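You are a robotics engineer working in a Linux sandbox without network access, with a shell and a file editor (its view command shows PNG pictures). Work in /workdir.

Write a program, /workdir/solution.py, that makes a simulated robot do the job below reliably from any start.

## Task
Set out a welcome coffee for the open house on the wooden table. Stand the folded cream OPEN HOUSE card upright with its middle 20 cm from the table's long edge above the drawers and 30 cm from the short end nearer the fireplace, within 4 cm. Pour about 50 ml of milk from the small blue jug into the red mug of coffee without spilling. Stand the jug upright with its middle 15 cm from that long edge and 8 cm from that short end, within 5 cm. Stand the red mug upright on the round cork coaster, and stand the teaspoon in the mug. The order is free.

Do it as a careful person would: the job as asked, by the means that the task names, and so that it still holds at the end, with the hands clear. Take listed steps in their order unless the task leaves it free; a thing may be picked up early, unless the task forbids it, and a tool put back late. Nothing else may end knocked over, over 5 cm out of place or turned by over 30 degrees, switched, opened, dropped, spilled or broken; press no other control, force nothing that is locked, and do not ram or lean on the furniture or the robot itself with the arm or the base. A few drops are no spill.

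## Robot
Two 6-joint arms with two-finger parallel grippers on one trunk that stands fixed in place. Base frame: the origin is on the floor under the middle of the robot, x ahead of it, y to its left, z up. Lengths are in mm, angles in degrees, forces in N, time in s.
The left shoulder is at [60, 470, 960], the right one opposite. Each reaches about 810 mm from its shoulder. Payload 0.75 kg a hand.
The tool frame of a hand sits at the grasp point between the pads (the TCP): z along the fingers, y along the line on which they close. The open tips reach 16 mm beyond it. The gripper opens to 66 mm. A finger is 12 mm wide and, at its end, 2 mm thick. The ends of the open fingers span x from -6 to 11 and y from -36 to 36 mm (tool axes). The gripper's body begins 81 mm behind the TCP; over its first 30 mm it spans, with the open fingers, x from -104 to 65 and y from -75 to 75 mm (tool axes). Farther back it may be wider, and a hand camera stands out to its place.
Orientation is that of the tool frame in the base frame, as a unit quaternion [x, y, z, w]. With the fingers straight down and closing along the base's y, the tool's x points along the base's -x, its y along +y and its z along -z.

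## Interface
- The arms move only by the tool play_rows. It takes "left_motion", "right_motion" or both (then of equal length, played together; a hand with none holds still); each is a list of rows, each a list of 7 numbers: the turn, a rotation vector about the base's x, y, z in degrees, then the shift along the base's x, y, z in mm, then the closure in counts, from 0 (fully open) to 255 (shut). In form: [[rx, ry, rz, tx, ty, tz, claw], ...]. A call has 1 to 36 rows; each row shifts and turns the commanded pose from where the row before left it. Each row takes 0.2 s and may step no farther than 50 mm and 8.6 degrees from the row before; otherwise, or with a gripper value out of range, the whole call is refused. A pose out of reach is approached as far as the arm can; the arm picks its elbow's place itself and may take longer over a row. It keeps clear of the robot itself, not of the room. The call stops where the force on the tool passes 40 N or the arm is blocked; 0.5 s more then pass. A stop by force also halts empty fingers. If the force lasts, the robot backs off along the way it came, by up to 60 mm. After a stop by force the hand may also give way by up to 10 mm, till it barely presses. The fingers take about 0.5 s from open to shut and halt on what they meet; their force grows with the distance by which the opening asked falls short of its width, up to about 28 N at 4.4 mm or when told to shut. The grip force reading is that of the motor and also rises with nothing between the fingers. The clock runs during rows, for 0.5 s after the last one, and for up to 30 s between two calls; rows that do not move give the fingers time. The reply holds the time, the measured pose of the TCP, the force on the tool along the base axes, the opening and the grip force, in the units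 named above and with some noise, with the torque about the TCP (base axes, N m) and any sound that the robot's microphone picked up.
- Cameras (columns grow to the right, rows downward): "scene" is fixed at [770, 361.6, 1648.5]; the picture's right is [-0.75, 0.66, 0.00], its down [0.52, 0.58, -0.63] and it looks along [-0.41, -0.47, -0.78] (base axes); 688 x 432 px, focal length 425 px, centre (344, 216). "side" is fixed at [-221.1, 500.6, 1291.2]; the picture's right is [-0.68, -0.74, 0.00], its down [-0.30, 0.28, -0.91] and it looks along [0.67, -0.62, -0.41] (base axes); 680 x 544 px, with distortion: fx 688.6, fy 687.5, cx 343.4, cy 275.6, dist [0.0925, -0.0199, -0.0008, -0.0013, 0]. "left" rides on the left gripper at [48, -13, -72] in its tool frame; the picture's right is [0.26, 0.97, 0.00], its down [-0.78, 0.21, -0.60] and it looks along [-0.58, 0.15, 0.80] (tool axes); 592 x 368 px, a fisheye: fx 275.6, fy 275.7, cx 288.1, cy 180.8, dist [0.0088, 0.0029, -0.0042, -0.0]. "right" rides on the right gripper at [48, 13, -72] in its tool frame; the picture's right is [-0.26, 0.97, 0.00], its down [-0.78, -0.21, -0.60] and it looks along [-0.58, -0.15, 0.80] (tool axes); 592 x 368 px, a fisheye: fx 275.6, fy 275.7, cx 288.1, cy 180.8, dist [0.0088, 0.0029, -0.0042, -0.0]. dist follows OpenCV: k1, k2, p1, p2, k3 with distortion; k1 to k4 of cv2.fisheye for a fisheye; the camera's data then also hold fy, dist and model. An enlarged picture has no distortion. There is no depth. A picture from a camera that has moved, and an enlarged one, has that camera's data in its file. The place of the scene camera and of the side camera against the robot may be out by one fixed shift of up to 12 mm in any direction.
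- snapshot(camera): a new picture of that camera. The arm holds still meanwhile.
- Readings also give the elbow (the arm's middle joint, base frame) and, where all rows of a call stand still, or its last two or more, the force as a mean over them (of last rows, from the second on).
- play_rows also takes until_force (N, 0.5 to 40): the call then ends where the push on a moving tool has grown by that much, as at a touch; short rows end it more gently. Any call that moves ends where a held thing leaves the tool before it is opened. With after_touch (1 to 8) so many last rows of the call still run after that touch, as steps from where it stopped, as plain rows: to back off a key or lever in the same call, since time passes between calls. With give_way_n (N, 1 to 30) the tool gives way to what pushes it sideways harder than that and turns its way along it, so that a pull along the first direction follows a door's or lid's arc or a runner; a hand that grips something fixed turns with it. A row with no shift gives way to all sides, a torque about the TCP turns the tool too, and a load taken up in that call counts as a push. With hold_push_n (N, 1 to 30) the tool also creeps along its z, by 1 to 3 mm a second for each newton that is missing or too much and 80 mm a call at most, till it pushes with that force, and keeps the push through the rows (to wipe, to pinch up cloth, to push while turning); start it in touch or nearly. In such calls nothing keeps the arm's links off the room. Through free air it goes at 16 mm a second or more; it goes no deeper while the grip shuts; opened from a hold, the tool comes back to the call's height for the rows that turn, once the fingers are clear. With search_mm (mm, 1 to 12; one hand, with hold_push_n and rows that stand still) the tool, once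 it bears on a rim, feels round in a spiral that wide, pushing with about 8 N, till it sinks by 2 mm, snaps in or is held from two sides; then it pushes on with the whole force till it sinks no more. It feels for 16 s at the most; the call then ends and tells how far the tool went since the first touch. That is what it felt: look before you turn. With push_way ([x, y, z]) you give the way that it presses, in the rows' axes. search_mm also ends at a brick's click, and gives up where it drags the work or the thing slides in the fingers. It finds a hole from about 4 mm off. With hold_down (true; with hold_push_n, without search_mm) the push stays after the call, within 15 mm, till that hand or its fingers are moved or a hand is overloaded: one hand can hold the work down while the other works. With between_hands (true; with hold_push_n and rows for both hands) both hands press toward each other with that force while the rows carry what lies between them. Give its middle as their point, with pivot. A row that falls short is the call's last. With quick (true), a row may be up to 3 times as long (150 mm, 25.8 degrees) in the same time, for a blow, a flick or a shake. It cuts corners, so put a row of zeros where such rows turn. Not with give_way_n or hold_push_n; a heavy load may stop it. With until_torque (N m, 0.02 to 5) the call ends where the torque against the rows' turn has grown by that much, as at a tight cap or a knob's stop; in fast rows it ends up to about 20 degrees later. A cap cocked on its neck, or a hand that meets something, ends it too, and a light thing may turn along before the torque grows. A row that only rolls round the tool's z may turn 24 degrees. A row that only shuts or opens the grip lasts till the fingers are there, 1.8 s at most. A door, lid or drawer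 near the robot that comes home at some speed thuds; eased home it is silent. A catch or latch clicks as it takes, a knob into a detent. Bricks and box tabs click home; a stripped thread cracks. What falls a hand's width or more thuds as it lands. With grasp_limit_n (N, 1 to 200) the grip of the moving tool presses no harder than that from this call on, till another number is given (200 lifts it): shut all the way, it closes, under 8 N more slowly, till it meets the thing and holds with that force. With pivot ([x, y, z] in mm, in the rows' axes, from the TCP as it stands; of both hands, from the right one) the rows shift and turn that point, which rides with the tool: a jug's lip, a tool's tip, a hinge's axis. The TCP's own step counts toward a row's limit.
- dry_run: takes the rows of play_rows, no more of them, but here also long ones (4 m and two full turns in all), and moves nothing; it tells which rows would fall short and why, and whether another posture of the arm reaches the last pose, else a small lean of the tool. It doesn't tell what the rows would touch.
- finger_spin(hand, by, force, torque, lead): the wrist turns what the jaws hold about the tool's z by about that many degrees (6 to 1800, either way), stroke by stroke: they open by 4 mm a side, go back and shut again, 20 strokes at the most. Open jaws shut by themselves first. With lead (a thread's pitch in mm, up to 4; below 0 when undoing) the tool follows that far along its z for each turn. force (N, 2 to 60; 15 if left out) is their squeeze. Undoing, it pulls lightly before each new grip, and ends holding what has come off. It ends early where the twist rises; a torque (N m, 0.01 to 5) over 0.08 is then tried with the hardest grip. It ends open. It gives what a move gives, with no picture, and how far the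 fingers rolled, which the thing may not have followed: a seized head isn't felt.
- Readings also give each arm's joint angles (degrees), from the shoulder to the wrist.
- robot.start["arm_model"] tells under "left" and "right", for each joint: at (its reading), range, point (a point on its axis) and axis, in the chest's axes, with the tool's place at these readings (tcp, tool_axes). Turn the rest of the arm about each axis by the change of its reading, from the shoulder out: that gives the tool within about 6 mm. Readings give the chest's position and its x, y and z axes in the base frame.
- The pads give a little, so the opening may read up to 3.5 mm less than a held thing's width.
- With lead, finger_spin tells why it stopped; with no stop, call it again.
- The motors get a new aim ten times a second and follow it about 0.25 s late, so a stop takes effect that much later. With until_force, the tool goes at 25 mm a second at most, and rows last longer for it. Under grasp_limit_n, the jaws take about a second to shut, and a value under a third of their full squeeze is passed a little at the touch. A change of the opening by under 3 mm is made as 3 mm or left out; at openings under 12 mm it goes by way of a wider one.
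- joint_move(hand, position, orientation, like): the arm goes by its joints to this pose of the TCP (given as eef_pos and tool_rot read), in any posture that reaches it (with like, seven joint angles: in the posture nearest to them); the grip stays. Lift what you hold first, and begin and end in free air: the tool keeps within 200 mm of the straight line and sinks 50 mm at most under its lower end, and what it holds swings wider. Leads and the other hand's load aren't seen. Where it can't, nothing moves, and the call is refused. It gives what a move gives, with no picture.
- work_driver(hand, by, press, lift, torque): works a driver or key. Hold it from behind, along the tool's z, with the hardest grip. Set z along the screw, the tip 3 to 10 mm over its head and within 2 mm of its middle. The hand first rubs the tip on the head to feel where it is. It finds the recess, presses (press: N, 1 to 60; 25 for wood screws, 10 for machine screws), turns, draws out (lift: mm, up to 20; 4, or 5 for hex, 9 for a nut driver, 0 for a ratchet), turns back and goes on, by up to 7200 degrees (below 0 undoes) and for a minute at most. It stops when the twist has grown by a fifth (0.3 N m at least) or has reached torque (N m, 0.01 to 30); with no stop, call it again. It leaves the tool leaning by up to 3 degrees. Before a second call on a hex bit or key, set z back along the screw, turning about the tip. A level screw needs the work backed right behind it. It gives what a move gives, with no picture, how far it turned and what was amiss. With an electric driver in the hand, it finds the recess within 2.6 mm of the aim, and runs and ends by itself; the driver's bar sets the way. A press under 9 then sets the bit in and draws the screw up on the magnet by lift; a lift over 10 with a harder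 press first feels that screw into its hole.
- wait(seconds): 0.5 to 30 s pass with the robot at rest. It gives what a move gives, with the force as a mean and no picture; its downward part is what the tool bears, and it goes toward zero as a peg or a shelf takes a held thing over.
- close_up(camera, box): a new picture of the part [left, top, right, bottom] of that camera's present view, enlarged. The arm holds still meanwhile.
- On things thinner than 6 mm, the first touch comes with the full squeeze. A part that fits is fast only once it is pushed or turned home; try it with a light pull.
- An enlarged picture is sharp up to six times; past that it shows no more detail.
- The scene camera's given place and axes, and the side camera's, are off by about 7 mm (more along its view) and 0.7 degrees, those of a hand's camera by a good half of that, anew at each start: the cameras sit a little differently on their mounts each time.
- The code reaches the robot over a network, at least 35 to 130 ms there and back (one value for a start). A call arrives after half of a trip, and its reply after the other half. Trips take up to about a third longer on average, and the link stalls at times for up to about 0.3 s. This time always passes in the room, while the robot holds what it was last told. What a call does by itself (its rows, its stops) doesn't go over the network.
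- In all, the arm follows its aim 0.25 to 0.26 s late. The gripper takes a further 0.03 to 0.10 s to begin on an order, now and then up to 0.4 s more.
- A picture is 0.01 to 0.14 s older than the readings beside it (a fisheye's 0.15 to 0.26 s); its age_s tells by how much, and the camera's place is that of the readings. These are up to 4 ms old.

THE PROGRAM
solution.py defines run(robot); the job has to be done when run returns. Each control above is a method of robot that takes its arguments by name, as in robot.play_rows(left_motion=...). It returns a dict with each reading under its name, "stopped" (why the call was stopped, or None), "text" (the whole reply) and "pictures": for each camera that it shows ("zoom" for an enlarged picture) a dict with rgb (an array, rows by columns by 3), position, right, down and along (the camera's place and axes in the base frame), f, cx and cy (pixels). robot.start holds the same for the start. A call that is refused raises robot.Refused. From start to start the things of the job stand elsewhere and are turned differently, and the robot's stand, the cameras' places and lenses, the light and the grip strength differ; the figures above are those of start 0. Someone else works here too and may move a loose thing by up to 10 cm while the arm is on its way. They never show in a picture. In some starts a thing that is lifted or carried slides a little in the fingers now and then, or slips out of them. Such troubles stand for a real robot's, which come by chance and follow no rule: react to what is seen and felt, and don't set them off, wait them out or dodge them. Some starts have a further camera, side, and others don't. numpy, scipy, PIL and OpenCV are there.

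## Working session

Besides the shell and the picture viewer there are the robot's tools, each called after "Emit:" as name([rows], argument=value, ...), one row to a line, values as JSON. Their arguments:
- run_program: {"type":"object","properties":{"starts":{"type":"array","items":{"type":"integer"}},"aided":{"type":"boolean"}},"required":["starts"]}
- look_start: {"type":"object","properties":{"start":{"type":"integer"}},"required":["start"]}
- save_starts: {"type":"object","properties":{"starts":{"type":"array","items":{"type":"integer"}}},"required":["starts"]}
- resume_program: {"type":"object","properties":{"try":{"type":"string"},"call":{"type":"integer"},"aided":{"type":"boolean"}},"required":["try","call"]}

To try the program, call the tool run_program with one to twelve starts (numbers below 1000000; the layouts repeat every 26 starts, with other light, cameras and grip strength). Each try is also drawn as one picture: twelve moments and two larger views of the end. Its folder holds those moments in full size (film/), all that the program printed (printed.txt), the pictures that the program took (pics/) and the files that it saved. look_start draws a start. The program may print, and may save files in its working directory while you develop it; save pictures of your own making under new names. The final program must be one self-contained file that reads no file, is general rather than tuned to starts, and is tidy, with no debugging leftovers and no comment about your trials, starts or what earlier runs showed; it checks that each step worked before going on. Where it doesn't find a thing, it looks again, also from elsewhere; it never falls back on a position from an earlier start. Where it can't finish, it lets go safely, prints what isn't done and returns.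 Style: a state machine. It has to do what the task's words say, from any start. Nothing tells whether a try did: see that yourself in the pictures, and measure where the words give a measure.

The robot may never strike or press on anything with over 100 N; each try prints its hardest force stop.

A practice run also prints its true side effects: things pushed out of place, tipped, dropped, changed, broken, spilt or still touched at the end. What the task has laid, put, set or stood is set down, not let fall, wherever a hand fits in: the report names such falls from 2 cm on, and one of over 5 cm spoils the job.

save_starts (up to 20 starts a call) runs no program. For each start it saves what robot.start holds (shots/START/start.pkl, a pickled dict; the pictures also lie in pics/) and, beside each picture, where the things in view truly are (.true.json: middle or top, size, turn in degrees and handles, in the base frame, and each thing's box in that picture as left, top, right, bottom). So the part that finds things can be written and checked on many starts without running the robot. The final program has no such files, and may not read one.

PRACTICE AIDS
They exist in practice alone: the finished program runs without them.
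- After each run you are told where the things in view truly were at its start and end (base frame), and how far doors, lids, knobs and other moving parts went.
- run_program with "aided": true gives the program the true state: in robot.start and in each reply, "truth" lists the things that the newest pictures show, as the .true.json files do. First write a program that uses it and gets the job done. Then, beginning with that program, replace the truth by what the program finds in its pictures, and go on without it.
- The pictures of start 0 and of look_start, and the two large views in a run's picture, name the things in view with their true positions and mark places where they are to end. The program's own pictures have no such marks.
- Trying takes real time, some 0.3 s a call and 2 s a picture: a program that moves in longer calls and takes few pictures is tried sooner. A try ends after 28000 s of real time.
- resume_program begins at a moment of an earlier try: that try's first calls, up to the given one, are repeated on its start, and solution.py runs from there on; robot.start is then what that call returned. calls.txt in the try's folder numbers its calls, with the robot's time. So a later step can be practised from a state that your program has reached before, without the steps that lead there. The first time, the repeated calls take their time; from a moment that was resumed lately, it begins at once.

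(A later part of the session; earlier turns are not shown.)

```bash
cd /workdir && cat src/90_job.py
```

```text
# ----------------------------------------------------------------------------
# The job: a state machine. Each state is a method that returns the next one.
# ----------------------------------------------------------------------------

# Goals: how far from the long edge and the short end; how far off a thing may be put, and be found afterwards.
Goal = collections.namedtuple("Goal", "measures leeway tolerance")
GOALS = {"card": Goal((200, 300), 22, 32), "jug": Goal((150, 80), 26, 38)}
# The point of a thing that counts as its middle; that of the jug lies a little toward its handle.
MIDDLES = {"card": (0, 0, 0), "jug": (9, 0, 0)}

MILK_ML = 50.0
ML_PER_MM = math.pi * MUG_BORE ** 2 / 1000
ML_PER_DEGREE = 4.0
# Tilts of the jug: up to which nothing runs out, and at which it is empty.
DRY_TILT, LAST_TILT = 35.0, 100.0

# The things in their best order, with what has to be found for each.
NEEDS = {"spoon": {"spoon", "mug"}, "card": {"card"}, "mug": {"mug", "coaster"}, "jug": {"jug", "mug"}}
MOST_TRIES = 7
# A plan that costs less than this is taken without looking for another.
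EASY = 1.6


class Errand:
    """One thing being moved. `aim` makes its aim from where things are now."""

    def __init__(self, name, thing, aim, arm, grip, move, way):
        self.name, self.thing, self.aim, self.arm, self.grip = name, thing, aim, arm, grip
        self.move, self.way = move, way
        self.replans = self.setbacks = self.width = 0

    @property
    def hold(self):
        """The hand's pose in the frame of the held thing."""
        return inv(self.thing.local)


class Milk:
    """How far the pouring has got. `gauged` is the steepest tilt that the known level accounts for."""

    def __init__(self):
        self.first_level = self.level = self.mug_at = self.side = self.hold = None
        self.tilt, self.steepest, self.gauged = 0.0, DRY_TILT, DRY_TILT
        self.lookouts = []

    @property
    def poured(self):
        return 0.0 if self.level is None else (self.level - self.first_level) * ML_PER_MM

    @property
    def enough(self):
        return self.poured > MILK_ML - 6


class Job:
    def __init__(self, robot):
        self.link = Link(robot)
        self.room = Room(self.link)
        self.errand, self.planned_layout, self.milk = None, None, Milk()
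        self.tries, self.looks = collections.Counter(), collections.Counter()
        self.rest_postures, self.views, self.misses = {}, [], collections.defaultdict(list)
        self.checked = False

    def run(self):
        state = self.survey
        while state:
            try:
                state = state()
            except Trouble as trouble:
                print(f"{state.__name__}: {trouble}")
                state = self.recover

    # What is done, and what is aimed at.

    def done(self, name):
        things = self.room.things
        if not NEEDS[name] <= things.keys() - self.room.missing or self.room.corner is None:
            return False
        thing = things[name]
        if name == "spoon":
            return thing.parent is things["mug"]
        if name == "mug":
            return length((thing.at - things["coaster"].at)[:2]) < 12
        off = length(self.room.measures(apply(thing.T, MIDDLES[name])) - GOALS[name].measures)
        return off < GOALS[name].tolerance and lean(thing.T) < 2 and (name == "card" or self.milk.enough)

    def grips(self, name):
        """The grips on a thing; they cost more for each miss with a like one."""
        kinds = {"spoon": spoon_grips, "card": card_grips, "jug": jug_grips,
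                 "mug": functools.partial(mug_grips, self.milk.level or 0)}

        def misses(grip):
            return sum(miss.opening == grip.opening and tips_apart(miss.T, grip.T) < 12 for miss in self.misses[name])

        return [grip._replace(cost=grip.cost + 0.7 * misses(grip)) for grip in kinds[name]()]

    def aim(self, name):
        if name == "spoon":
            return dipping(self.room)
        if name == "mug":
            return self.coaster_aim()
        if name == "card" or self.milk.enough or self.milk.steepest >= LAST_TILT:
            return self.goal_aim(name)
        mug = self.room.things["mug"]
        costs = self.side_costs(mug.T) / 4
        if self.errand and self.milk.side is not None:
            costs = costs + np.abs(wrap(SIDES - self.milk.side)) / 60
        return pouring(mug.at, costs, then=self.goal_aim("jug"))

    def goal_aim(self, name):
        goal, poses, costs = GOALS[name], [], []
        offsets = np.vstack([np.zeros(3), circle(goal.leeway / 2, 0, 4), circle(goal.leeway, 0, 8)])
        for offset, yaw in itertools.product(offsets, range(0, 360, 15)):
            poses.append(standing(self.room.spot(*goal.measures) + offset - rot_z(yaw) @ MIDDLES[name], yaw, TABLE_Z))
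            costs.append(0.6 * (length(offset) / goal.leeway) ** 2)
        return setting(self.room, name, poses, costs)

    def side_costs(self, mug):
        """What it costs to pour from each side of a mug in this pose."""
        leaning = bearing(self.room.things["spoon"].local[:3, 0]) if self.done("spoon") else 0
        beyond = self.room.beyond_free_area(np.array([tilted_jug(mug[:3, 3], side, 0)[:3, 3] for side in SIDES]))
        return beside_cost(SIDES - yaw_of(mug)) + beside_cost(SIDES - yaw_of(mug) - leaning) + beyond / 20

    def coaster_aim(self):
        """The mug goes on the coaster turned so that the jug can get at it and past it."""
        room, yaws = self.room, np.arange(0, 360, 15)
        coaster, jug = room.things["coaster"], room.things.get("jug")
        poses = [standing(coaster.at, yaw, TABLE_Z + Disc.height) for yaw in yaws]
        costs = beside_cost(yaws - bearing(room.spot(*GOALS["jug"].measures) - coaster.at)) / 8
        if jug and not self.milk.enough:
            pour = pouring(poses[0][:3, 3], 0 * SIDES, then=None)
            for k, T in enumerate(poses):
                pour.costs = self.side_costs(T)
                costs[k] += 3 * min(prospects(room, jug.T[None], jug_grips(), pour)[0], 3)
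        return setting(room, "mug", poses, costs - costs.min(), support=coaster)

    def aside_aim(self, name, onward=False, clear_of=None):
        """Some free spot near by: one from which the thing can go on to its goal, or one away from another thing."""
        room = self.room
        spots = [room.spot(u, v) for u, v in itertools.product(*(np.arange(55, end + 1, 35) for end in room.free_area))]
        poses = np.array([standing(spot, yaw, TABLE_Z) for spot in spots for yaw in range(0, 360, 30)])
        costs = np.linalg.norm(poses[:, :2, 3] - room.things[name].at[:2], axis=1) / 400
        if name == "spoon":
            costs = costs + room.beyond_free_area(np.array([apply(T, Spoon.end) for T in poses])) / 15
        if onward:
            costs = costs + prospects(room, poses, self.grips(name), self.aim(name))
        if clear_of is not None:
            costs = costs + 3 * shortfall(np.linalg.norm(poses[:, :2, 3] - clear_of[:2], axis=1), 110, 220)
        return setting(room, name, poses, costs)

    def plan(self, name, aim, **options):
        """The cheapest errand that takes a thing to an aim: (cost, errand)."""
        thing, aim = self.room.things[name], functools.partial(aim, name, **options)
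        cost, choice = plan_pick(self.room, thing, self.grips(name), aim())
        return cost, choice and Errand(name, thing, aim, *choice)

    def after(self, errand):
        """Suppose an errand to be done."""
        aim = errand.aim()
        return self.room.supposing(errand.name, aim.then.moves[0, -1] if aim.then else aim.moves[errand.move, -1])

    def plan_to_goal(self, name):
        """Take a thing to its goal, or to a stop from which that is easier: (cost of all stages, first errand)."""
        direct = self.plan(name, self.aim)
        if direct[0] < (np.inf if name == "spoon" else EASY):
            return direct
        cost, errand = self.plan(name, self.aside_aim, onward=True)
        if cost < direct[0]:
            with self.after(errand):
                cost += 0.3 + self.tries[name] + self.plan(name, self.aim)[0]
        return min(direct, (cost, errand), key=first)

    def next_errand(self, waiting):
        """Go on with the first waiting thing that can be moved. If that is hard, see whether it gets easier with
        another thing at its goal or set aside."""
        for name in waiting:
            best, at = self.plan_to_goal(name), self.room.things[name].at
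            others = [other for other in ("mug", "jug", "card") if other != name and self.may_try(other)]
            helps = [(0.2, other, self.aim, {}) for other in others if other in waiting]
            away = {"onward": True, "clear_of": at}
            helps += [(1.0 + self.tries[other], other, self.aside_aim, away) for other in others]
            for extra, other, aim, options in helps:
                if best[0] > EASY + extra:
                    cost, errand = self.plan(other, aim, **options)
                    if errand:
                        with self.after(errand):
                            cost = extra + max(0, cost - EASY) + self.plan_to_goal(name)[0]
                        best = min(best, (cost, errand), key=first)
            if best[0] < np.inf:
                return best[1]
        return None

    def may_try(self, name):
        return NEEDS[name] <= self.room.things.keys() and self.tries[name] < MOST_TRIES

    # Steps that several states share.

    def rest_arms(self):
        """Take the arms out of the way, the one that worked first."""
        for arm in sorted(self.link.arms, key=lambda arm: arm.hand.at[2]):
            if arm not in self.rest_postures:
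                self.rest_postures[arm] = rest_posture(self.room, arm)
            if np.abs(arm.q - self.rest_postures[arm]).max() > 8:
                travel(self.room, arm, self.rest_postures[arm])

    def holds(self):
        """Whether the thing is in the fingers. One that has slipped down on the table may have its very top there."""
        arm, thing = self.errand.arm, self.errand.thing
        low = apply(arm.hand.T, FINGER_TIPS)[2] < TABLE_Z + thing.shape.height + 10
        return arm.opening > (self.errand.width / 2 if low else EMPTY_OPENING)

    def watch(self):
        """Look at the held thing and all else, with the other hand too if it is posted by the mug."""
        arm = self.errand.arm
        self.room.observe([arm, arm.other] if self.milk.side is not None else [arm])
        if not self.holds():
            raise Trouble(f"the {self.errand.name} is no longer held")

    def has_slid(self):
        """Whether the held thing has slid so far in the fingers that it is worth taking hold of it anew."""
        errand = self.errand
        return errand.name != "spoon" and self.tries[errand.name] < 5 and tips_apart(errand.hold, errand.grip.held) > 9

    def place_below(self):
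        """The pose in which the held thing would rest if it were set down where it is."""
        return self.room.resting_poses(self.errand.name, self.errand.thing.T)[-1]

    def has_room_below(self):
        room, errand, rest = self.room, self.errand, self.place_below()
        aim = setting(room, errand.name, [rest], [0], support=room.things.get("coaster"))
        cost, _ = aim.plan(room, errand.arm, errand.thing, errand.grip._replace(held=errand.hold), errand.thing.T)
        return cost < np.inf and room.beyond_free_area(rest[:3, 3]) < 20

    def touch_down(self, end):
        """Press the held thing gently toward a pose until it is seen to be there."""
        errand = self.errand
        for press in (2, 4, 6):
            errand.arm.go([shifted(end, -press * UP) @ errand.hold], 15, learn=False)
            self.watch()
            if errand.thing.at[2] < end[2, 3] + 3:
                break

    def read_level(self):
        """Measure the level in the mug; False if it is not to be seen. While the jug is upright and casts no shade
        in the mug, the reading may overrule earlier ones that were too high."""
        milk, bounds = self.milk, (35, 78)
        if milk.level is not None:
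            rise = 6 + 2 * (milk.steepest - milk.gauged) * ML_PER_DEGREE / ML_PER_MM
            bounds = (milk.level if milk.tilt else milk.first_level) - 1.5, milk.level + rise
        level = self.room.level(self.errand.arm.other, *bounds)
        if level is not None:
            milk.first_level, milk.level, milk.gauged = milk.first_level or level, level, milk.steepest
        return level is not None

    # The states.

    def survey(self):
        """Find the things, and learn where the hands and cameras truly are by looking at them from several sides."""
        room, bulky = self.room, SHAPES.keys() - {"spoon"}
        room.search_table([room.masked("scene", room.lenses["scene"])], bulky)
        self.rest_arms()
        room.observe([])
        if room.missing & bulky:
            room.search_table([room.picture("scene")], room.missing & bulky)
            room.observe([])
        self.rest_postures.clear()
        for arm in self.link.arms:
            views, pictures = unlike_views(arm, room.middle + 20 * UP, 4), []
            for q in views[::-1]:
                travel(room, arm, q)
                pictures.append(room.picture(arm.name))
                if len(pictures) >= 3 and room.calibrate_mount(arm, pictures):
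                    break
            for q in views:
                travel(room, arm, q)
                self.views.append(room.keep(room.observe([arm], doubt=10)[0]))
            self.rest_arms()
        for picture in self.views:
            room.register(picture)
        room.search_table(self.views + [room.picture(name) for name in room.fixed], SHAPES)
        return self.inspect

    def inspect(self):
        """With the hands out of the way, see where everything is."""
        self.errand = self.milk.side = None
        self.rest_arms()
        self.room.observe([])
        return self.search if self.room.missing else self.choose

    def search(self):
        """Look for a missing thing from other sides: first about where it was, then all over the table."""
        room = self.room
        name = min(room.missing)
        self.looks[name] += 1
        looks = self.looks[name]
        if looks > 8:
            print(f"the {name} is not to be found")
            room.forget(name)
        elif name == "spoon" and looks % 3 == 0 and self.tries[name] and "mug" in room.things:
            return self.look_into_mug
        else:
            if looks > 2 or name not in room.things:
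                self.look_from_elsewhere(room.middle, looks)
                room.search_table([self.views[-1], room.picture("scene")], room.missing)
            self.look_from_elsewhere(room.things[name].at if name in room.things else room.middle, looks)
        for found in self.looks.keys() & room.sighted:
            del self.looks[found]
        return self.search if room.missing else self.choose

    def look_into_mug(self):
        """A spoon that has slipped from the fingers and is not on the table may have fallen into the mug."""
        room, mug = self.room, self.room.things["mug"]
        for turn in range(4):
            self.look_from_elsewhere(mug.at + MUG.height * UP, turn)
        if "spoon" in room.missing:
            room.seek_spoon_in_mug(self.views[-4:] + room.close_ups([mug], 60))
        return self.search if room.missing else self.choose

    def look_from_elsewhere(self, where, turn):
        """Observe a place through the camera of the nearer arm, from one of several viewpoints."""
        arm = min(self.link.arms, key=lambda arm: length(arm.kinematics.shoulder - where))
        if np.abs(arm.other.q - self.rest_postures[arm.other]).max() > 8:
            self.rest_arms()
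        views = unlike_views(arm, where + 20 * UP, 4)
        if views:
            travel(self.room, arm, views[turn % len(views)])
            arm.set_fingers(FULL_OPENING)
        self.views.append(self.room.keep(self.room.observe([arm])[0]))

    def find_table(self):
        """Find the corner of the table from which the goals are measured."""
        room = self.room
        self.tries["table"] += 1
        if not room.things or self.tries["table"] > 3:
            print("the table's corner is not to be found")
            return self.finish
        pictures = self.views + [room.picture(name) for name in room.fixed]
        if not room.fix_corner(pictures, [goal.measures for goal in GOALS.values()]):
            for turn in range(3):
                self.look_from_elsewhere(room.middle + 90 * heading(120 * turn + 40 * self.tries["table"]), turn)
        return self.choose

    def choose(self):
        """Decide what to move next, and with which arm and grip."""
        room = self.room
        self.rest_arms()
        if room.corner is None:
            return self.find_table
        waiting = [name for name in NEEDS if self.may_try(name) and not self.done(name)]
        if not waiting:
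            return self.finish if self.checked else self.check
        self.errand, self.planned_layout, self.checked = self.next_errand(waiting), room.layout(), False
        if self.errand is None:
            print("no way is found to move the", " or the ".join(waiting))
            return self.stretch
        self.tries[self.errand.name] += 1
        return self.post_lookout if self.errand.aim().then else self.approach

    def stretch(self):
        """Before giving up, let the arms go nearer to their limits."""
        if all(arm.stretching for arm in self.link.arms):
            return self.finish
        for arm in self.link.arms:
            arm.stretching = True
        return self.choose

    def check(self):
        """Before ending, look from near by at the standing things that the fixed cameras have not confirmed."""
        self.checked = True
        self.room.missing |= self.room.things.keys() - self.room.sighted - {"coaster", "spoon"}
        return self.search if self.room.missing else self.choose

    def post_lookout(self):
        """Put the free hand where its camera sees into the mug all through the pouring, and read the level."""
        room, errand, milk = self.room, self.errand, self.milk
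        arm, held, aim = errand.arm, errand.grip.held, errand.aim()
        tilts, milk.side = aim.moves[errand.move], SIDES[errand.move]
        _, (_, onward) = aim.then.plan(room, arm, errand.thing, errand.grip, tilts[0])
        hands = np.array([backed(errand.thing.T @ held, HOVER)] + [T @ held for T in (*errand.way, *tilts, *onward)])
        screens = [cloud for T in tilts[4:6] for cloud in pouring_screens(arm, T, held, room.things["mug"])]
        busy = swept(arm, [arm.q, *arm.solve(hands)])
        travel(room, arm.other, lookout(room, arm.other, busy, screens, milk.lookouts))
        milk.lookouts.append(bearing(arm.other.camera.at - room.things["mug"].at))
        room.observe([arm.other])
        if not self.read_level():
            raise Trouble("the level in the mug is not to be seen")
        return self.approach

    def approach(self):
        """Bring the open fingers round the thing, looking again at each stage."""
        room, errand = self.room, self.errand
        arm, thing, grip = errand.arm, errand.thing, errand.grip
        watched = set(SHAPES) if self.tries[errand.name] < 4 else {errand.name}
        above = 4 * UP * (errand.name == "spoon")
        arm.set_fingers(grip.opening)
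        travel(room, arm, arm.solve(backed(thing.T @ grip.T, HOVER)))
        sighted = False
        for distance, speed in ((25, 60), (0, 30), (0, 15)):
            room.observe([arm])
            sighted |= errand.name in room.sighted
            if room.missing & watched or room.changed_since(self.planned_layout, 14):
                print("things are not where they were")
                return self.withdraw
            aim = shifted(backed(thing.T @ grip.T, distance), above)
            if length((aim - arm.hand.T)[:3, 3]) > 1.5:
                arm.go([aim], speed, within=1.2)
        if not sighted:
            raise Trouble(f"the {errand.name} is not seen between the fingers")
        return self.grasp

    def grasp(self):
        errand = self.errand
        arm, thing, grip = errand.arm, errand.thing, errand.grip
        if errand.name == "spoon":
            press = min(1.5 + self.tries["spoon"], 5)
            arm.go([shifted(thing.T @ grip.T, -press * UP)], 15, learn=False)
        arm.set_fingers(0, grip.force)
        if not grip.widths[0] <= arm.opening <= grip.widths[1]:
            self.misses[errand.name].append(grip)
            raise Trouble(f"the fingers missed the {errand.name}")
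        thing.place(thing.T @ grip.T @ inv(grip.held), arm.hand)
        arm.load, errand.width = thing, arm.opening
        if errand.name == "spoon":
            thing.shape = HELD_SPOON
        return self.lift

    def lift(self):
        arm = self.errand.arm
        arm.go([shifted(arm.hand.T, LIFT * UP)], 25, within=2)
        self.watch()
        return self.carry

    def carry(self):
        """Take the held thing to where its move begins; plan anew if it slips or something is moved meanwhile."""
        room, errand = self.room, self.errand
        if self.has_slid() and self.has_room_below():
            return self.put_down
        arm, thing, aim = errand.arm, errand.thing, errand.aim()
        errand.replans += 1
        _, choice = aim.plan(room, arm, thing, errand.grip._replace(held=errand.hold), thing.T)
        if choice is None or errand.replans > 8:
            raise Trouble(f"there is no way on for the {errand.name}")
        errand.move, way = choice
        layout = room.layout()
        for leg in (way[:2], way[2:]) if aim.level else [None]:
            if leg:
                arm.go([T @ errand.hold for T in leg], 60, within=2)
            else:
                rise = TABLE_Z + 70 - thing.cloud[:, 2].min()
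                if rise > 0 and arm.leeway(shifted(arm.hand.T, rise * UP)) > 0:
                    arm.go([shifted(arm.hand.T, rise * UP)], 80)
                travel(room, arm, arm.solve(aim.moves[errand.move, 0] @ errand.hold))
            self.watch()
            if room.changed_since(layout, 9) or self.has_slid() and self.has_room_below():
                return self.carry
        if aim.then:
            self.milk.mug_at, self.milk.side, self.milk.hold = room.things["mug"].at, SIDES[errand.move], errand.hold
            return self.pour
        return self.lower

    def pour(self):
        """Tilt the jug one step further, as far as the level in the mug allows, and let the milk run."""
        errand, milk = self.errand, self.milk
        if milk.tilt:
            tilt = milk.steepest + np.clip(0.65 * (MILK_ML - milk.poured) / ML_PER_DEGREE, 1, 5)
        else:
            tilt = max(DRY_TILT + 5, milk.steepest - 5)
        tilts = [t for t in TILTS if milk.tilt <= t < tilt] + [tilt]
        milk.tilt, milk.steepest = tilt, max(milk.steepest, tilt)
        errand.arm.go([tilted_jug(milk.mug_at, milk.side, t) @ errand.hold for t in tilts], 25, within=2)
        self.link.call("wait", seconds=2)
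        self.watch()
        milk.steepest = max(milk.steepest, lean(errand.thing.T) - 1)
        if milk.steepest > milk.gauged:
            errand.replans = 0
            if not self.read_level():
                return self.straighten
        mug_moved = length(self.room.things["mug"].at - milk.mug_at) > 7
        finished = milk.poured > MILK_ML - 1 or milk.steepest >= LAST_TILT
        return self.straighten if finished or mug_moved or self.has_slid() else self.pour

    def straighten(self):
        """Tilt the jug back, and see how much is in the mug."""
        errand, milk = self.errand, self.milk
        poses = [tilted_jug(milk.mug_at, milk.side, t) for t in TILTS[::-1] if t < milk.tilt]
        way = [T @ errand.hold for T in poses]
        if errand.arm.straight([errand.arm.hand.T, *way], leeway=0) is None:
            way = [T @ milk.hold for T in poses]
        errand.arm.go(way, 35, within=2)
        milk.tilt = 0.0
        self.watch()
        if not self.read_level() and not milk.enough:
            raise Trouble("the level in the mug is not to be seen")
        return self.carry

    def lower(self):
        """Lower the held thing until it rests."""
        errand = self.errand
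        *above, end = errand.aim().moves[errand.move]
        errand.arm.go([above[0] @ errand.hold], 30, within=1.5)
        errand.arm.go([T @ errand.hold for T in (*above[1:], shifted(end, 6 * UP))], 45, within=1.5)
        self.touch_down(end)
        return self.release

    def put_down(self):
        """Set a thing that hangs badly in the fingers down where it is."""
        print(f"the {self.errand.name} has slid in the fingers")
        self.touch_down(self.place_below())
        return self.release

    def release(self):
        """Give the held thing up, and expect it right under where it is."""
        room, errand = self.room, self.errand
        errand.arm.load, self.milk.tilt = None, 0.0
        if self.is_spoon_in_mug():
            room.dip(bearing((inv(room.things["mug"].T) @ errand.thing.T)[:3, 0]))
        else:
            room.stand(errand.name, errand.thing.T)
        room.missing.add(errand.name)
        return self.withdraw

    def is_spoon_in_mug(self):
        if self.errand.name != "spoon":
            return False
        tip = apply(self.errand.thing.T, Spoon.tip) - self.room.things["mug"].at
        return length(tip[:2]) < MUG_BORE + 3 and tip[2] < MUG.height - 15

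    def withdraw(self):
        """Open the fingers, draw the hand back along them, and look at what it leaves."""
        arm, grip = self.errand.arm, self.errand.grip
        arm.set_fingers(grip.opening, grip.force)
        for distance in (HOVER, HOVER / 2):
            if arm.straight([arm.hand.T, backed(arm.hand.T, distance)], leeway=-3) is not None:
                arm.go([backed(arm.hand.T, distance)], 40)
                break
        self.room.observe([arm])
        return self.inspect

    def recover(self):
        """After trouble, try once more; then get the hand empty by the safest means that is left."""
        errand = self.errand
        if errand is None:
            self.tries["looking"] += 1
            return self.inspect if self.tries["looking"] < 4 else self.report
        errand.setbacks, errand.replans = errand.setbacks + 1, 0
        if errand.arm.load is None:
            return self.withdraw if errand.setbacks < 3 else self.inspect
        if errand.setbacks > 9:
            return self.report
        if not self.holds() or errand.setbacks > 7 or self.is_spoon_in_mug() and errand.thing.at[2] < TABLE_Z + 50:
            return self.release
        self.watch()
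        if errand.thing.at[2] < self.place_below()[2, 3] + 3:
            return self.release
        if errand.setbacks > 1:
            errand.aim = functools.partial(self.aside_aim, errand.name)
        if errand.setbacks > 5:
            return self.sink
        return self.straighten if self.milk.tilt else self.carry

    def sink(self):
        """The last resort with a held thing: straight down with it."""
        arm = self.errand.arm
        arm.go([shifted(arm.hand.T, (TABLE_Z - 1 - self.errand.thing.cloud[:, 2].min()) * UP)], 20, learn=False)
        return self.release

    def finish(self):
        self.errand = None
        self.rest_arms()
        return self.report

    def report(self):
        """Say what isn't done."""
        wants = {"card": "the card does not stand at its place", "mug": "the mug does not stand on the coaster",
                 "spoon": "the spoon does not stand in the mug", "jug": "the jug has not poured and gone to its place"}
        undone = [want for name, want in wants.items() if not self.done(name)]
        outcome = "Not done: " + "; ".join(undone) if undone else "The coffee is set out"
        print(f"{outcome} ({self.milk.poured:.0f} ml of milk poured)")


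def run(robot):
    Job(robot).run()
```

```bash
cd /workdir && cat src/60_plan.py src/65_grips.py
```

```text
# ----------------------------------------------------------------------------
# Planning: clearances, ways through the air and places to look from.
# ----------------------------------------------------------------------------

HOVER, LIFT = 60.0, 20.0
# Distances from other things that must be kept, and that are ample: as a rule, and for fine work.
MARGINS, FINE_MARGINS = (6, 22), (3, 11)


def shortfall(value, least, enough):
    """A cost that is zero for a value that is enough, and forbids one under the least."""
    return np.where(value < least, np.inf, (np.maximum(enough - value, 0) / (enough - least)) ** 2)


def cheapest(options, refine, limit):
    """The best (cost, result) that `refine` makes of (lower bound, option) pairs, of which it tries only a few."""
    best = np.inf, None
    for k, (bound, option) in enumerate(sorted(options, key=first)):
        if bound >= best[0] - 0.03 or k >= (limit if best[1] else 5 * limit):
            break
        best = min(best, refine(option), key=first)
    return best


def clearance(points, obstacles):
    """The least distance of the points from the things."""
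    least = 99.0
    for thing in obstacles:
        local = apply(inv(thing.T), points)
        near = local[((local - thing.shape.middle) ** 2).sum(-1) < (thing.shape.extent + 70) ** 2]
        if len(near):
            least = min(least, thing.shape.gap(near).min())
    return least


def hand_clearance(room, poses, opening, ignore=()):
    """The least distance of the hand in these poses from the things, the trunk and the table."""
    palm = np.vstack([apply(T, PALM_POINTS) for T in poses])
    points = np.vstack([palm] + [apply(T, finger_points(round(opening))) for T in poses])
    obstacles = [t for t in room.things.values() if t not in ignore] + [room.slab]
    return min(clearance(points, obstacles), palm[:, 2].min() - TABLE_Z - 10)


def swept(arm, path):
    """Points of the space that an arm takes up along a joint path."""
    return np.vstack([arm.kinematics.skeleton(q) for q in path])


def arm_clearance(arm, q, points):
    """About how far an arm in a posture is from the other one, which is given by points."""
    return cdist(arm.kinematics.skeleton(q), points).min() - 80


def path_clearance(room, arm, path, opening, load, hold, touching=()):
    """The least distance from anything else along a joint path. `load` are the things that ride along, and
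    `hold` is the pose in the room against which the hand holds them."""
    hands = [arm.tool(q) for q in path]
    gap = min(hand_clearance(room, hands, opening, load), arm_clearance(arm.other, arm.other.q, swept(arm, path[::2])))
    if load:
        cloud = apply(inv(hold), np.vstack([t.cloud for t in load]))
        others = [t for t in room.things.values() if t not in load and t not in touching] + [room.slab]
        gap = min(gap, clearance(np.vstack([apply(T, cloud) for T in hands]), others))
    return gap


def joint_line(a, b, spacing=3.0):
    return np.linspace(a, b, int(np.abs(b - a).max() / spacing) + 2)


def travel(room, arm, goal):
    """Take a hand that holds nothing that could spill through the air to a posture."""
    start, load = arm.q, room.riding_on(arm.hand)
    if np.isnan(goal).any():
        raise Trouble(f"the {arm.name} arm cannot reach its aim")
    lowest = np.vstack([finger_points(round(arm.opening))] + [apply(inv(arm.hand.T), t.cloud) for t in load])

    def room_on(path):
        height = min(apply(arm.tool(q), lowest)[:, 2].min() for q in path) - TABLE_Z
        return min(height, path_clearance(room, arm, path, arm.opening, load, arm.hand.T))

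    ways, at_start = [], room_on([start]) - 2
    enough = min(35, at_start, room_on([goal]) - 2)
    for up, down in sorted(itertools.product((0, 8, 18, 30), repeat=2), key=sum):
        corners = [start, start - [0, up, 0, 0, 0, 0], goal - [0, down, 0, 0, 0, 0], goal]
        path = np.vstack([joint_line(a, b) for a, b in zip(corners, corners[1:])])
        ways.append((room_on(path), path))
        if ways[-1][0] >= enough:
            break
    gap, path = max(ways, key=first)
    if gap < min(3, at_start):
        raise Trouble(f"the {arm.name} arm finds no free way")
    arm.follow(path, 200)


def rest_posture(room, arm):
    """A posture beside the table in which the arm hides least from the fixed cameras."""
    places = [t.at for t in room.things.values()] + [room.middle]
    spots = np.vstack([at + square_grid(60, 30) + 40 * UP for at in places])

    def hidden(q):
        cost = 0.002 * abs(q[0] + 10)
        for name, weight in zip(room.fixed, (1.0, 0.5)):
            lens = Picture(room.lenses[name], room.cameras[name])
            lens.hide(arm.kinematics.bodies(arm.tool(q), q, FULL_OPENING))
            cost += weight * (1 - lens.read(lens.free, lens.project(spots)).mean())
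        return cost

    return min((np.array([waist, shoulder, elbow, 0, 180 - shoulder - elbow, 0.0])
                for waist in (-34, -10, 12) for shoulder, elbow in ((-10, 92), (-32, 112))), key=hidden)


def viewpoints(arm, target, leeway, step=30):
    """Postures well over the table from which the hand's camera looks at a point, and the camera's places."""
    turns = np.array([pose(tool_axes(rot(tilt * heading(toward)) @ -UP, heading(roll))) for tilt, toward, roll
                      in itertools.product((5, 20, 35, 50), range(0, 360, step), range(0, 360, 30))])
    sight = unit([-0.4, 0, 0.9])
    hands = np.concatenate([shifted(turns @ pose(None, -distance * sight - arm.camera.local[:3, 3]), target)
                            for distance in (290, 340, 400, 470, 550, 650)])
    lowest = (hands[:, 2, :3] @ np.vstack([PALM_POINTS, [0, 0, 16]]).T).min(1) + hands[:, 2, 3]
    postures = arm.solve(hands)
    good = (arm.kinematics.leeway(postures) > leeway) & (lowest > TABLE_Z + 180) & (np.abs(postures[:, 3]) < 60)
    return postures[good], (hands[good] @ arm.camera.local)[:, :3, 3]


def unlike_views(arm, target, count):
    """A few near viewpoints that differ as much as can be."""
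    postures, eyes = viewpoints(arm, target, 20)
    if not len(postures):
        return []
    distances = np.linalg.norm(eyes - target, axis=1)
    postures = postures[distances < np.sort(distances)[:80].max() + 1]
    chosen = [arm.q]
    while len(chosen) <= count:
        gaps = np.linalg.norm((postures[:, None] - chosen) * [2, 2, 2, 1.5, 1.5, 0.6], axis=-1)
        chosen.append(postures[gaps[:, 0].argmin() if len(chosen) == 1 else gaps[:, 1:].min(1).argmax()])
    return sorted(chosen[1:], key=lambda q: q[5])


def wall_in_sight(mug_at, eye, screens):
    """The share of the mug's far wall, at the height of the drink, that is seen from a place past convex screens."""
    wall = np.array([MUG_BORE * heading(bearing(eye - mug_at) + a) + 64 * UP for a in range(116, 245, 8)])
    sight = eye - mug_at - wall
    seen = np.linalg.norm((wall + sight * (MUG.height - wall[:, 2:]) / sight[:, 2:])[:, :2], axis=1) < MUG_BORE - 3
    axes = tool_axes(mug_at - eye, UP)

    def flat(points):
        view = (points - eye) @ axes
        return (view[:, :2] / np.maximum(view[:, 2:], 1) * length(eye - mug_at)).astype(np.float32)

    spots = flat(mug_at + wall).tolist()
    for screen in screens:
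        hull = cv2.convexHull(flat(screen))
        seen &= [cv2.pointPolygonTest(hull, spot, True) < -3 for spot in spots]
    return seen.mean()


def lookout(room, arm, busy, screens, shunned):
    """The posture from which an arm best sees the level in the mug past `screens`, clear of the points `busy`
    that the other arm sweeps, and from another side than the bearings in `shunned`."""
    mug = room.things["mug"]
    options = []
    for q, eye in zip(*viewpoints(arm, mug.at + 80 * UP, 10, step=15)):
        coarse = length(eye - mug.at) / 400 / max(length(unit(eye - mug.at)[:2]), 0.1)
        tried = sum(abs(wrap(bearing(eye - mug.at) - side)) < 20 for side in shunned)
        options.append((0.3 * coarse + 3 * (1 - wall_in_sight(mug.at, eye, screens)) + tried + abs(q[3]) / 300, q))

    def refine(option):
        cost, q = option
        return cost + shortfall(arm_clearance(arm, q, busy), 20, 45), [q]

    _, found = cheapest([(cost, (cost, q)) for cost, q in options], refine, len(options))
    return found[0] if found else arm.q


def reach_cost(arm, hands):
    """Plans made before a grasp keep some leeway for the thing to shift in the fingers, as long as they can."""
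    return shortfall(arm.leeway(hands), 1.5 if arm.load or arm.stretching else 3, 20)


def access_cost(arm, hands):
    """What it costs in nearness to the arm's limits to take or leave a thing with the hand in these poses."""
    return np.max([reach_cost(arm, T) for T in (hands, backed(hands, HOVER), shifted(hands, LIFT * UP))], axis=0)


def approach_cost(room, hand, grip, ignore):
    """What it costs in nearness to things for the open hand to come to a pose, or to leave it."""
    gap = hand_clearance(room, [backed(hand, d) for d in (0, 20, 40, HOVER)], grip.opening, ignore)
    return shortfall(gap, *grip.margins)


def sweep_cost(room, arm, thing, grip, poses, touching, margins=MARGINS):
    """What it costs in nearness to things and to the arm's limits to move a held thing through poses."""
    path = arm.straight([T @ grip.held for T in poses], leeway=1, spacing=20)
    if path is None:
        return np.inf
    gap = path_clearance(room, arm, path, grip.opening, room.riding_on(thing), thing.T @ grip.held, touching)
    return shortfall(gap, *margins) + shortfall(arm.kinematics.leeway(path).min(), 1, 18)


def carry_way(room, arm, thing, grip, start, end):
    """The cheapest way for an upright thing, as low over the table as it can be: (cost, poses)."""
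    aside = np.cross(unit((end - start)[:3, 3] * [1, 1, 0]), UP)
    # A wide turn may have to go the long way round, for the wrist's sake.
    spins = (0, 180) if abs(wrap(yaw_of(end) - yaw_of(start))) > 60 else (0,)
    options = []

    def raised(T, height):
        return shifted(T, UP * max(0, TABLE_Z + height - apply(T, thing.shape.cloud)[:, 2].min()))

    for height in (LIFT, 35, 75, 120):
        a, b = raised(start, height), raised(end, height)
        for detour, spin in itertools.product((0, 45, -45, 90, -90, 140, -140), spins):
            middle = shifted(blend(a, b, 0.5) @ pose(rot_z(spin)), aside * detour)
            beyond = room.beyond_free_area(middle[:3, 3]) * (detour != 0)
            if beyond < 1.5 * height:
                cost = (height - LIFT) / 30 + abs(detour) / 250 + beyond / 100 + spin / 900
                options.append((cost, (cost, [a, middle, b] + [end] * int(b[2, 3] > end[2, 3] + 2))))

    def refine(option):
        cost, poses = option
        return cost + sweep_cost(room, arm, thing, grip, poses, [room.things.get("coaster")]), poses

    return cheapest(options, refine, len(options))


class Aim:
    """What is to be done with a held thing: a choice of moves, each a row of its poses with a cost. It is let go
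    after the move unless another aim follows. Without `level` it may take any way to the move's beginning."""

    def __init__(self, moves, costs, touching=(), margins=MARGINS, level=True, then=None):
        self.moves, self.costs = np.asarray(moves), np.asarray(costs, float)
        self.touching, self.margins, self.level, self.then = touching, margins, level, then

    def bounds(self, arm, held):
        """A lower bound on the cost of each move, for each of many poses of the hand on the thing."""
        hands = self.moves @ held[:, None, None]
        reach = reach_cost(arm, hands).max(-1)
        if self.then:
            return self.costs + reach + self.then.bounds(arm, held).min(1, keepdims=True)
        return self.costs + np.maximum(reach, reach_cost(arm, backed(hands[:, :, -1], HOVER)))

    def plan(self, room, arm, thing, grip, start, limit=8):
        """Choose a move and the way to it: (cost, (index of the move, way))."""
        costs = self.bounds(arm, grip.held[None])[0]
        if self.level:
            costs = costs + np.abs(wrap(yaw_of(self.moves[:, 0]) - yaw_of(start))) / 400

        def refine(k):
            move = self.moves[k]
            cost, way = costs[k] + sweep_cost(room, arm, thing, grip, move, self.touching, self.margins), None
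            if cost < np.inf and self.then:
                counted = self.then.bounds(arm, grip.held[None]).min()
                cost += self.then.plan(room, arm, thing, grip, move[0], 2)[0] - counted
            elif cost < np.inf:
                cost += approach_cost(room, move[-1] @ grip.held, grip, room.riding_on(thing))
            if cost < np.inf and self.level:
                extra, way = carry_way(room, arm, thing, grip, start, move[0])
                cost += extra
            return cost, (k, way)

        return cheapest(zip(costs, itertools.count()), refine, limit)


def plan_pick(room, thing, grips, aim, limit=8):
    """Choose an arm and a grip that also suit the aim: (cost, (arm, grip, index of the move, way))."""
    options = []
    for arm in room.arms:
        costs = access_cost(arm, thing.T @ np.array([grip.T for grip in grips]))
        for grip, cost in zip(grips, costs):
            if cost < np.inf:
                cost += grip.cost + approach_cost(room, thing.T @ grip.T, grip, [thing])
            if cost < np.inf:
                options.append((cost + aim.bounds(arm, grip.held[None]).min(), (cost, arm, grip)))

    def refine(option):
        cost, arm, grip = option
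        extra, choice = aim.plan(room, arm, thing, grip, thing.T @ grip.T @ inv(grip.held), 3)
        return cost + extra, choice and (arm, grip, *choice)

    return cheapest(options, refine, limit)


def prospects(room, poses, grips, aim):
    """A lower bound on the cost of picking a thing up in each of the poses and going on to the aim."""
    hands, held = np.array([grip.T for grip in grips]), np.array([grip.held for grip in grips])
    own = np.array([grip.cost for grip in grips])
    costs = [access_cost(arm, poses[:, None] @ hands) + own + aim.bounds(arm, held).min(1) for arm in room.arms]
    return np.min(costs, axis=(0, 2))


# ----------------------------------------------------------------------------
# Where the things are held, and the moves that are made with them.
# ----------------------------------------------------------------------------

# The hand's pose in the thing's frame as it closes and once it holds, the opening before the grasp,
# the range of openings that hold, the limit of the squeeze, a cost, and the margins to other things.
Grip = collections.namedtuple("Grip", "T held opening widths force cost margins", defaults=[MARGINS])
FINGER_TIPS = np.array([3.2, 0, 16])


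def tips_apart(A, B):
    """How far the finger tips are apart in two poses of the hand."""
    return length(apply(A, FINGER_TIPS) - apply(B, FINGER_TIPS))


def pinch(point, slant, side, at=FINGER_TIPS):
    """The hand closing along y and leaning toward x, with the spot `at` of its fingers on a point."""
    R = tool_axes(rot_y(slant) @ -UP, np.array([side, 0.0, 0]))
    return pose(R, point - R @ at)


def rim_grips(radius, height, turns, slants, sag):
    """One finger inside a vessel and one outside, at these bearings from its handle. Once it is lifted,
    the vessel's far side sinks by the angle `sag`."""
    grips = []
    for turn, slant, side in itertools.product(turns, slants, (1, -1)):
        tips = pose(rot_z(turn + 90)) @ pose(None, [0, -radius, height])
        hand = pinch([-0.18 * slant, 0, 0], slant, side)
        grips.append(Grip(tips @ hand, tips @ pose(rot_x(sag)) @ hand, 26, (2, 9), 200, abs(slant) / 80))
    return grips


def mug_grips(level):
    return rim_grips(37, max(74, level + 7), range(50, 311, 20), (0, 15, -15, 30, -30), 1.6)


def jug_grips():
    return rim_grips(28.3, 74, (40, -40), (0, 10, -10, 20, -20), -2.8)


def card_grips():
    """Gently, over the ridge: in its middle, or near the end that the hand comes from. A hand that comes from
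    the side tips the card into line with itself and may lose it, so that is the last choice."""
    def hand(x, slant, roll, side):
        return pose(rot_x(roll), [x, 0, 37]) @ pinch([0, 0, -3], slant, side)

    grips, places = [], ((0, 0), (28, 0), (24, 10), (24, -10), (24, 20), (24, -20))
    for (x, roll), slant, end, side in itertools.product(places, (0, 15, 28, 40, 50, 58), (1, -1), (1, -1)):
        T, held = (hand(end * x, end * slant, angle, side) for angle in (roll, roll / 5))
        cost = (slant / 80) ** 2 + x / 140 + abs(roll) / 4
        grips.append(Grip(T, held, 40, (3, 30), 12 if roll else 7, cost))
    return grips


def spoon_grips():
    """With the tips down on the table, best near the end of the handle. Where room is short they open less.
    From a spot that is hard to get at, it is fetched by its arched neck with the hand leaning any way."""
    def hand(x, z, slant, roll, side):
        lowest = (8.1 if (side > 0) == (slant >= 0) else -1.7, 0, 16)
        return pose(rot_x(roll), [x, 0, z]) @ pinch(np.zeros(3), slant, side, lowest)

    grips = []
    for x, slant, side in itertools.product((98, 106, 88, 72, 55), (34, 28, 20, 10, 0), (1, -1)):
        T, cost = hand(x, 0, slant, 0, side), abs(slant - 20) / 60 + abs(x - 98) / 25
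        grips.append(Grip(T, T, 23, (2.5, 13), 200, cost, FINE_MARGINS))
        grips.append(Grip(T, T, 15, (2.5, 13), 200, cost + 0.5, (1.5, 11)))
    for slant, roll, side in itertools.product((0, 25, -25, 45, -45), (0, 14, -14, 28, -28), (1, -1)):
        T, held = (hand(48, 6, slant, angle, side) for angle in (roll, 0))
        grips.append(Grip(T, held, 15, (1.5, 13), 200, 2.2 + abs(slant) / 100 + abs(roll) / 25, (1.5, 11)))
    return grips


def setting(room, name, poses, costs, support=None):
    """The aim of standing a thing in one of the poses, which cost more the nearer they are to other things."""
    thing = room.things[name]
    others = [t for t in room.things.values() if t is not support and not t.rides_on(thing)]
    clouds = np.vstack([t.cloud for t in others] + [np.zeros((1, 3))])
    trials = [Thing(SHAPES[name], T) for T in poses]
    gaps = np.array([min(clearance(trial.cloud, others), clearance(clouds, [trial])) for trial in trials])
    moves = [[shifted(T, LIFT * UP), T] for T in poses]
    return Aim(moves, costs + shortfall(gaps, *MARGINS), touching=list(room.things.values()), level=name != "spoon")


def dipping(room):
    """The aim of lowering the spoon through the middle of the mug's mouth, best leaning toward the mug's handle."""
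    mug, moves, costs = room.things["mug"], [], []
    for turn, slope in itertools.product(range(0, 360, 10), (26, 16)):
        centred = mug.T @ spoon_in_mug(turn, slope, 0)
        moves.append([shifted(centred, 112 * UP), shifted(centred, 55 * UP), mug.T @ spoon_in_mug(turn, slope, 24)])
        costs.append(abs(wrap(turn)) / 200 + (26 - slope) / 20)
    return Aim(moves, costs, touching=[mug], margins=FINE_MARGINS, level=False)


SIDES, TILTS = np.arange(0, 360, 10), (0, 15, 30, 45, 60, 75, 88)


def tilted_jug(mug_at, side, tilt):
    """The jug's pose when it is tilted over a mug, coming from the bearing `side`."""
    R = rot_z(side) @ rot_y(-tilt)
    out = np.interp(tilt, (0, 15, 30, 60), (54, 35, 19, 17))
    above = np.interp(tilt, (0, 15, 30, 45, 60), (24, 32, 38, 20, 15))
    return pose(R, mug_at + out * heading(side) + (MUG.height + above) * UP - R @ JUG_LIP)


def beside_cost(turns):
    """What it costs to bring the jug to a side of the mug that is so many degrees from its handle or the spoon."""
    return 4 * shortfall(np.abs(wrap(turns)), -1, 110)


def pouring(mug_at, costs, then):
    """The aim of tilting the jug over the mug from one of the sides."""
    moves = [[tilted_jug(mug_at, side, tilt) for tilt in TILTS] for side in SIDES]
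    return Aim(moves, costs, margins=FINE_MARGINS, then=then)


def pouring_screens(arm, jug, held, mug):
    """The convex bodies that may hide the inside of the mug while the jug is in this pose."""
    body = apply(jug, JUG.body[0].points[::2, ::3].reshape(-1, 3))
    return [body[body[:, 2] > mug.at[2] + MUG.height - 5]] + arm.kinematics.bodies(jug @ held, arm.solve(jug @ held), 4)
```

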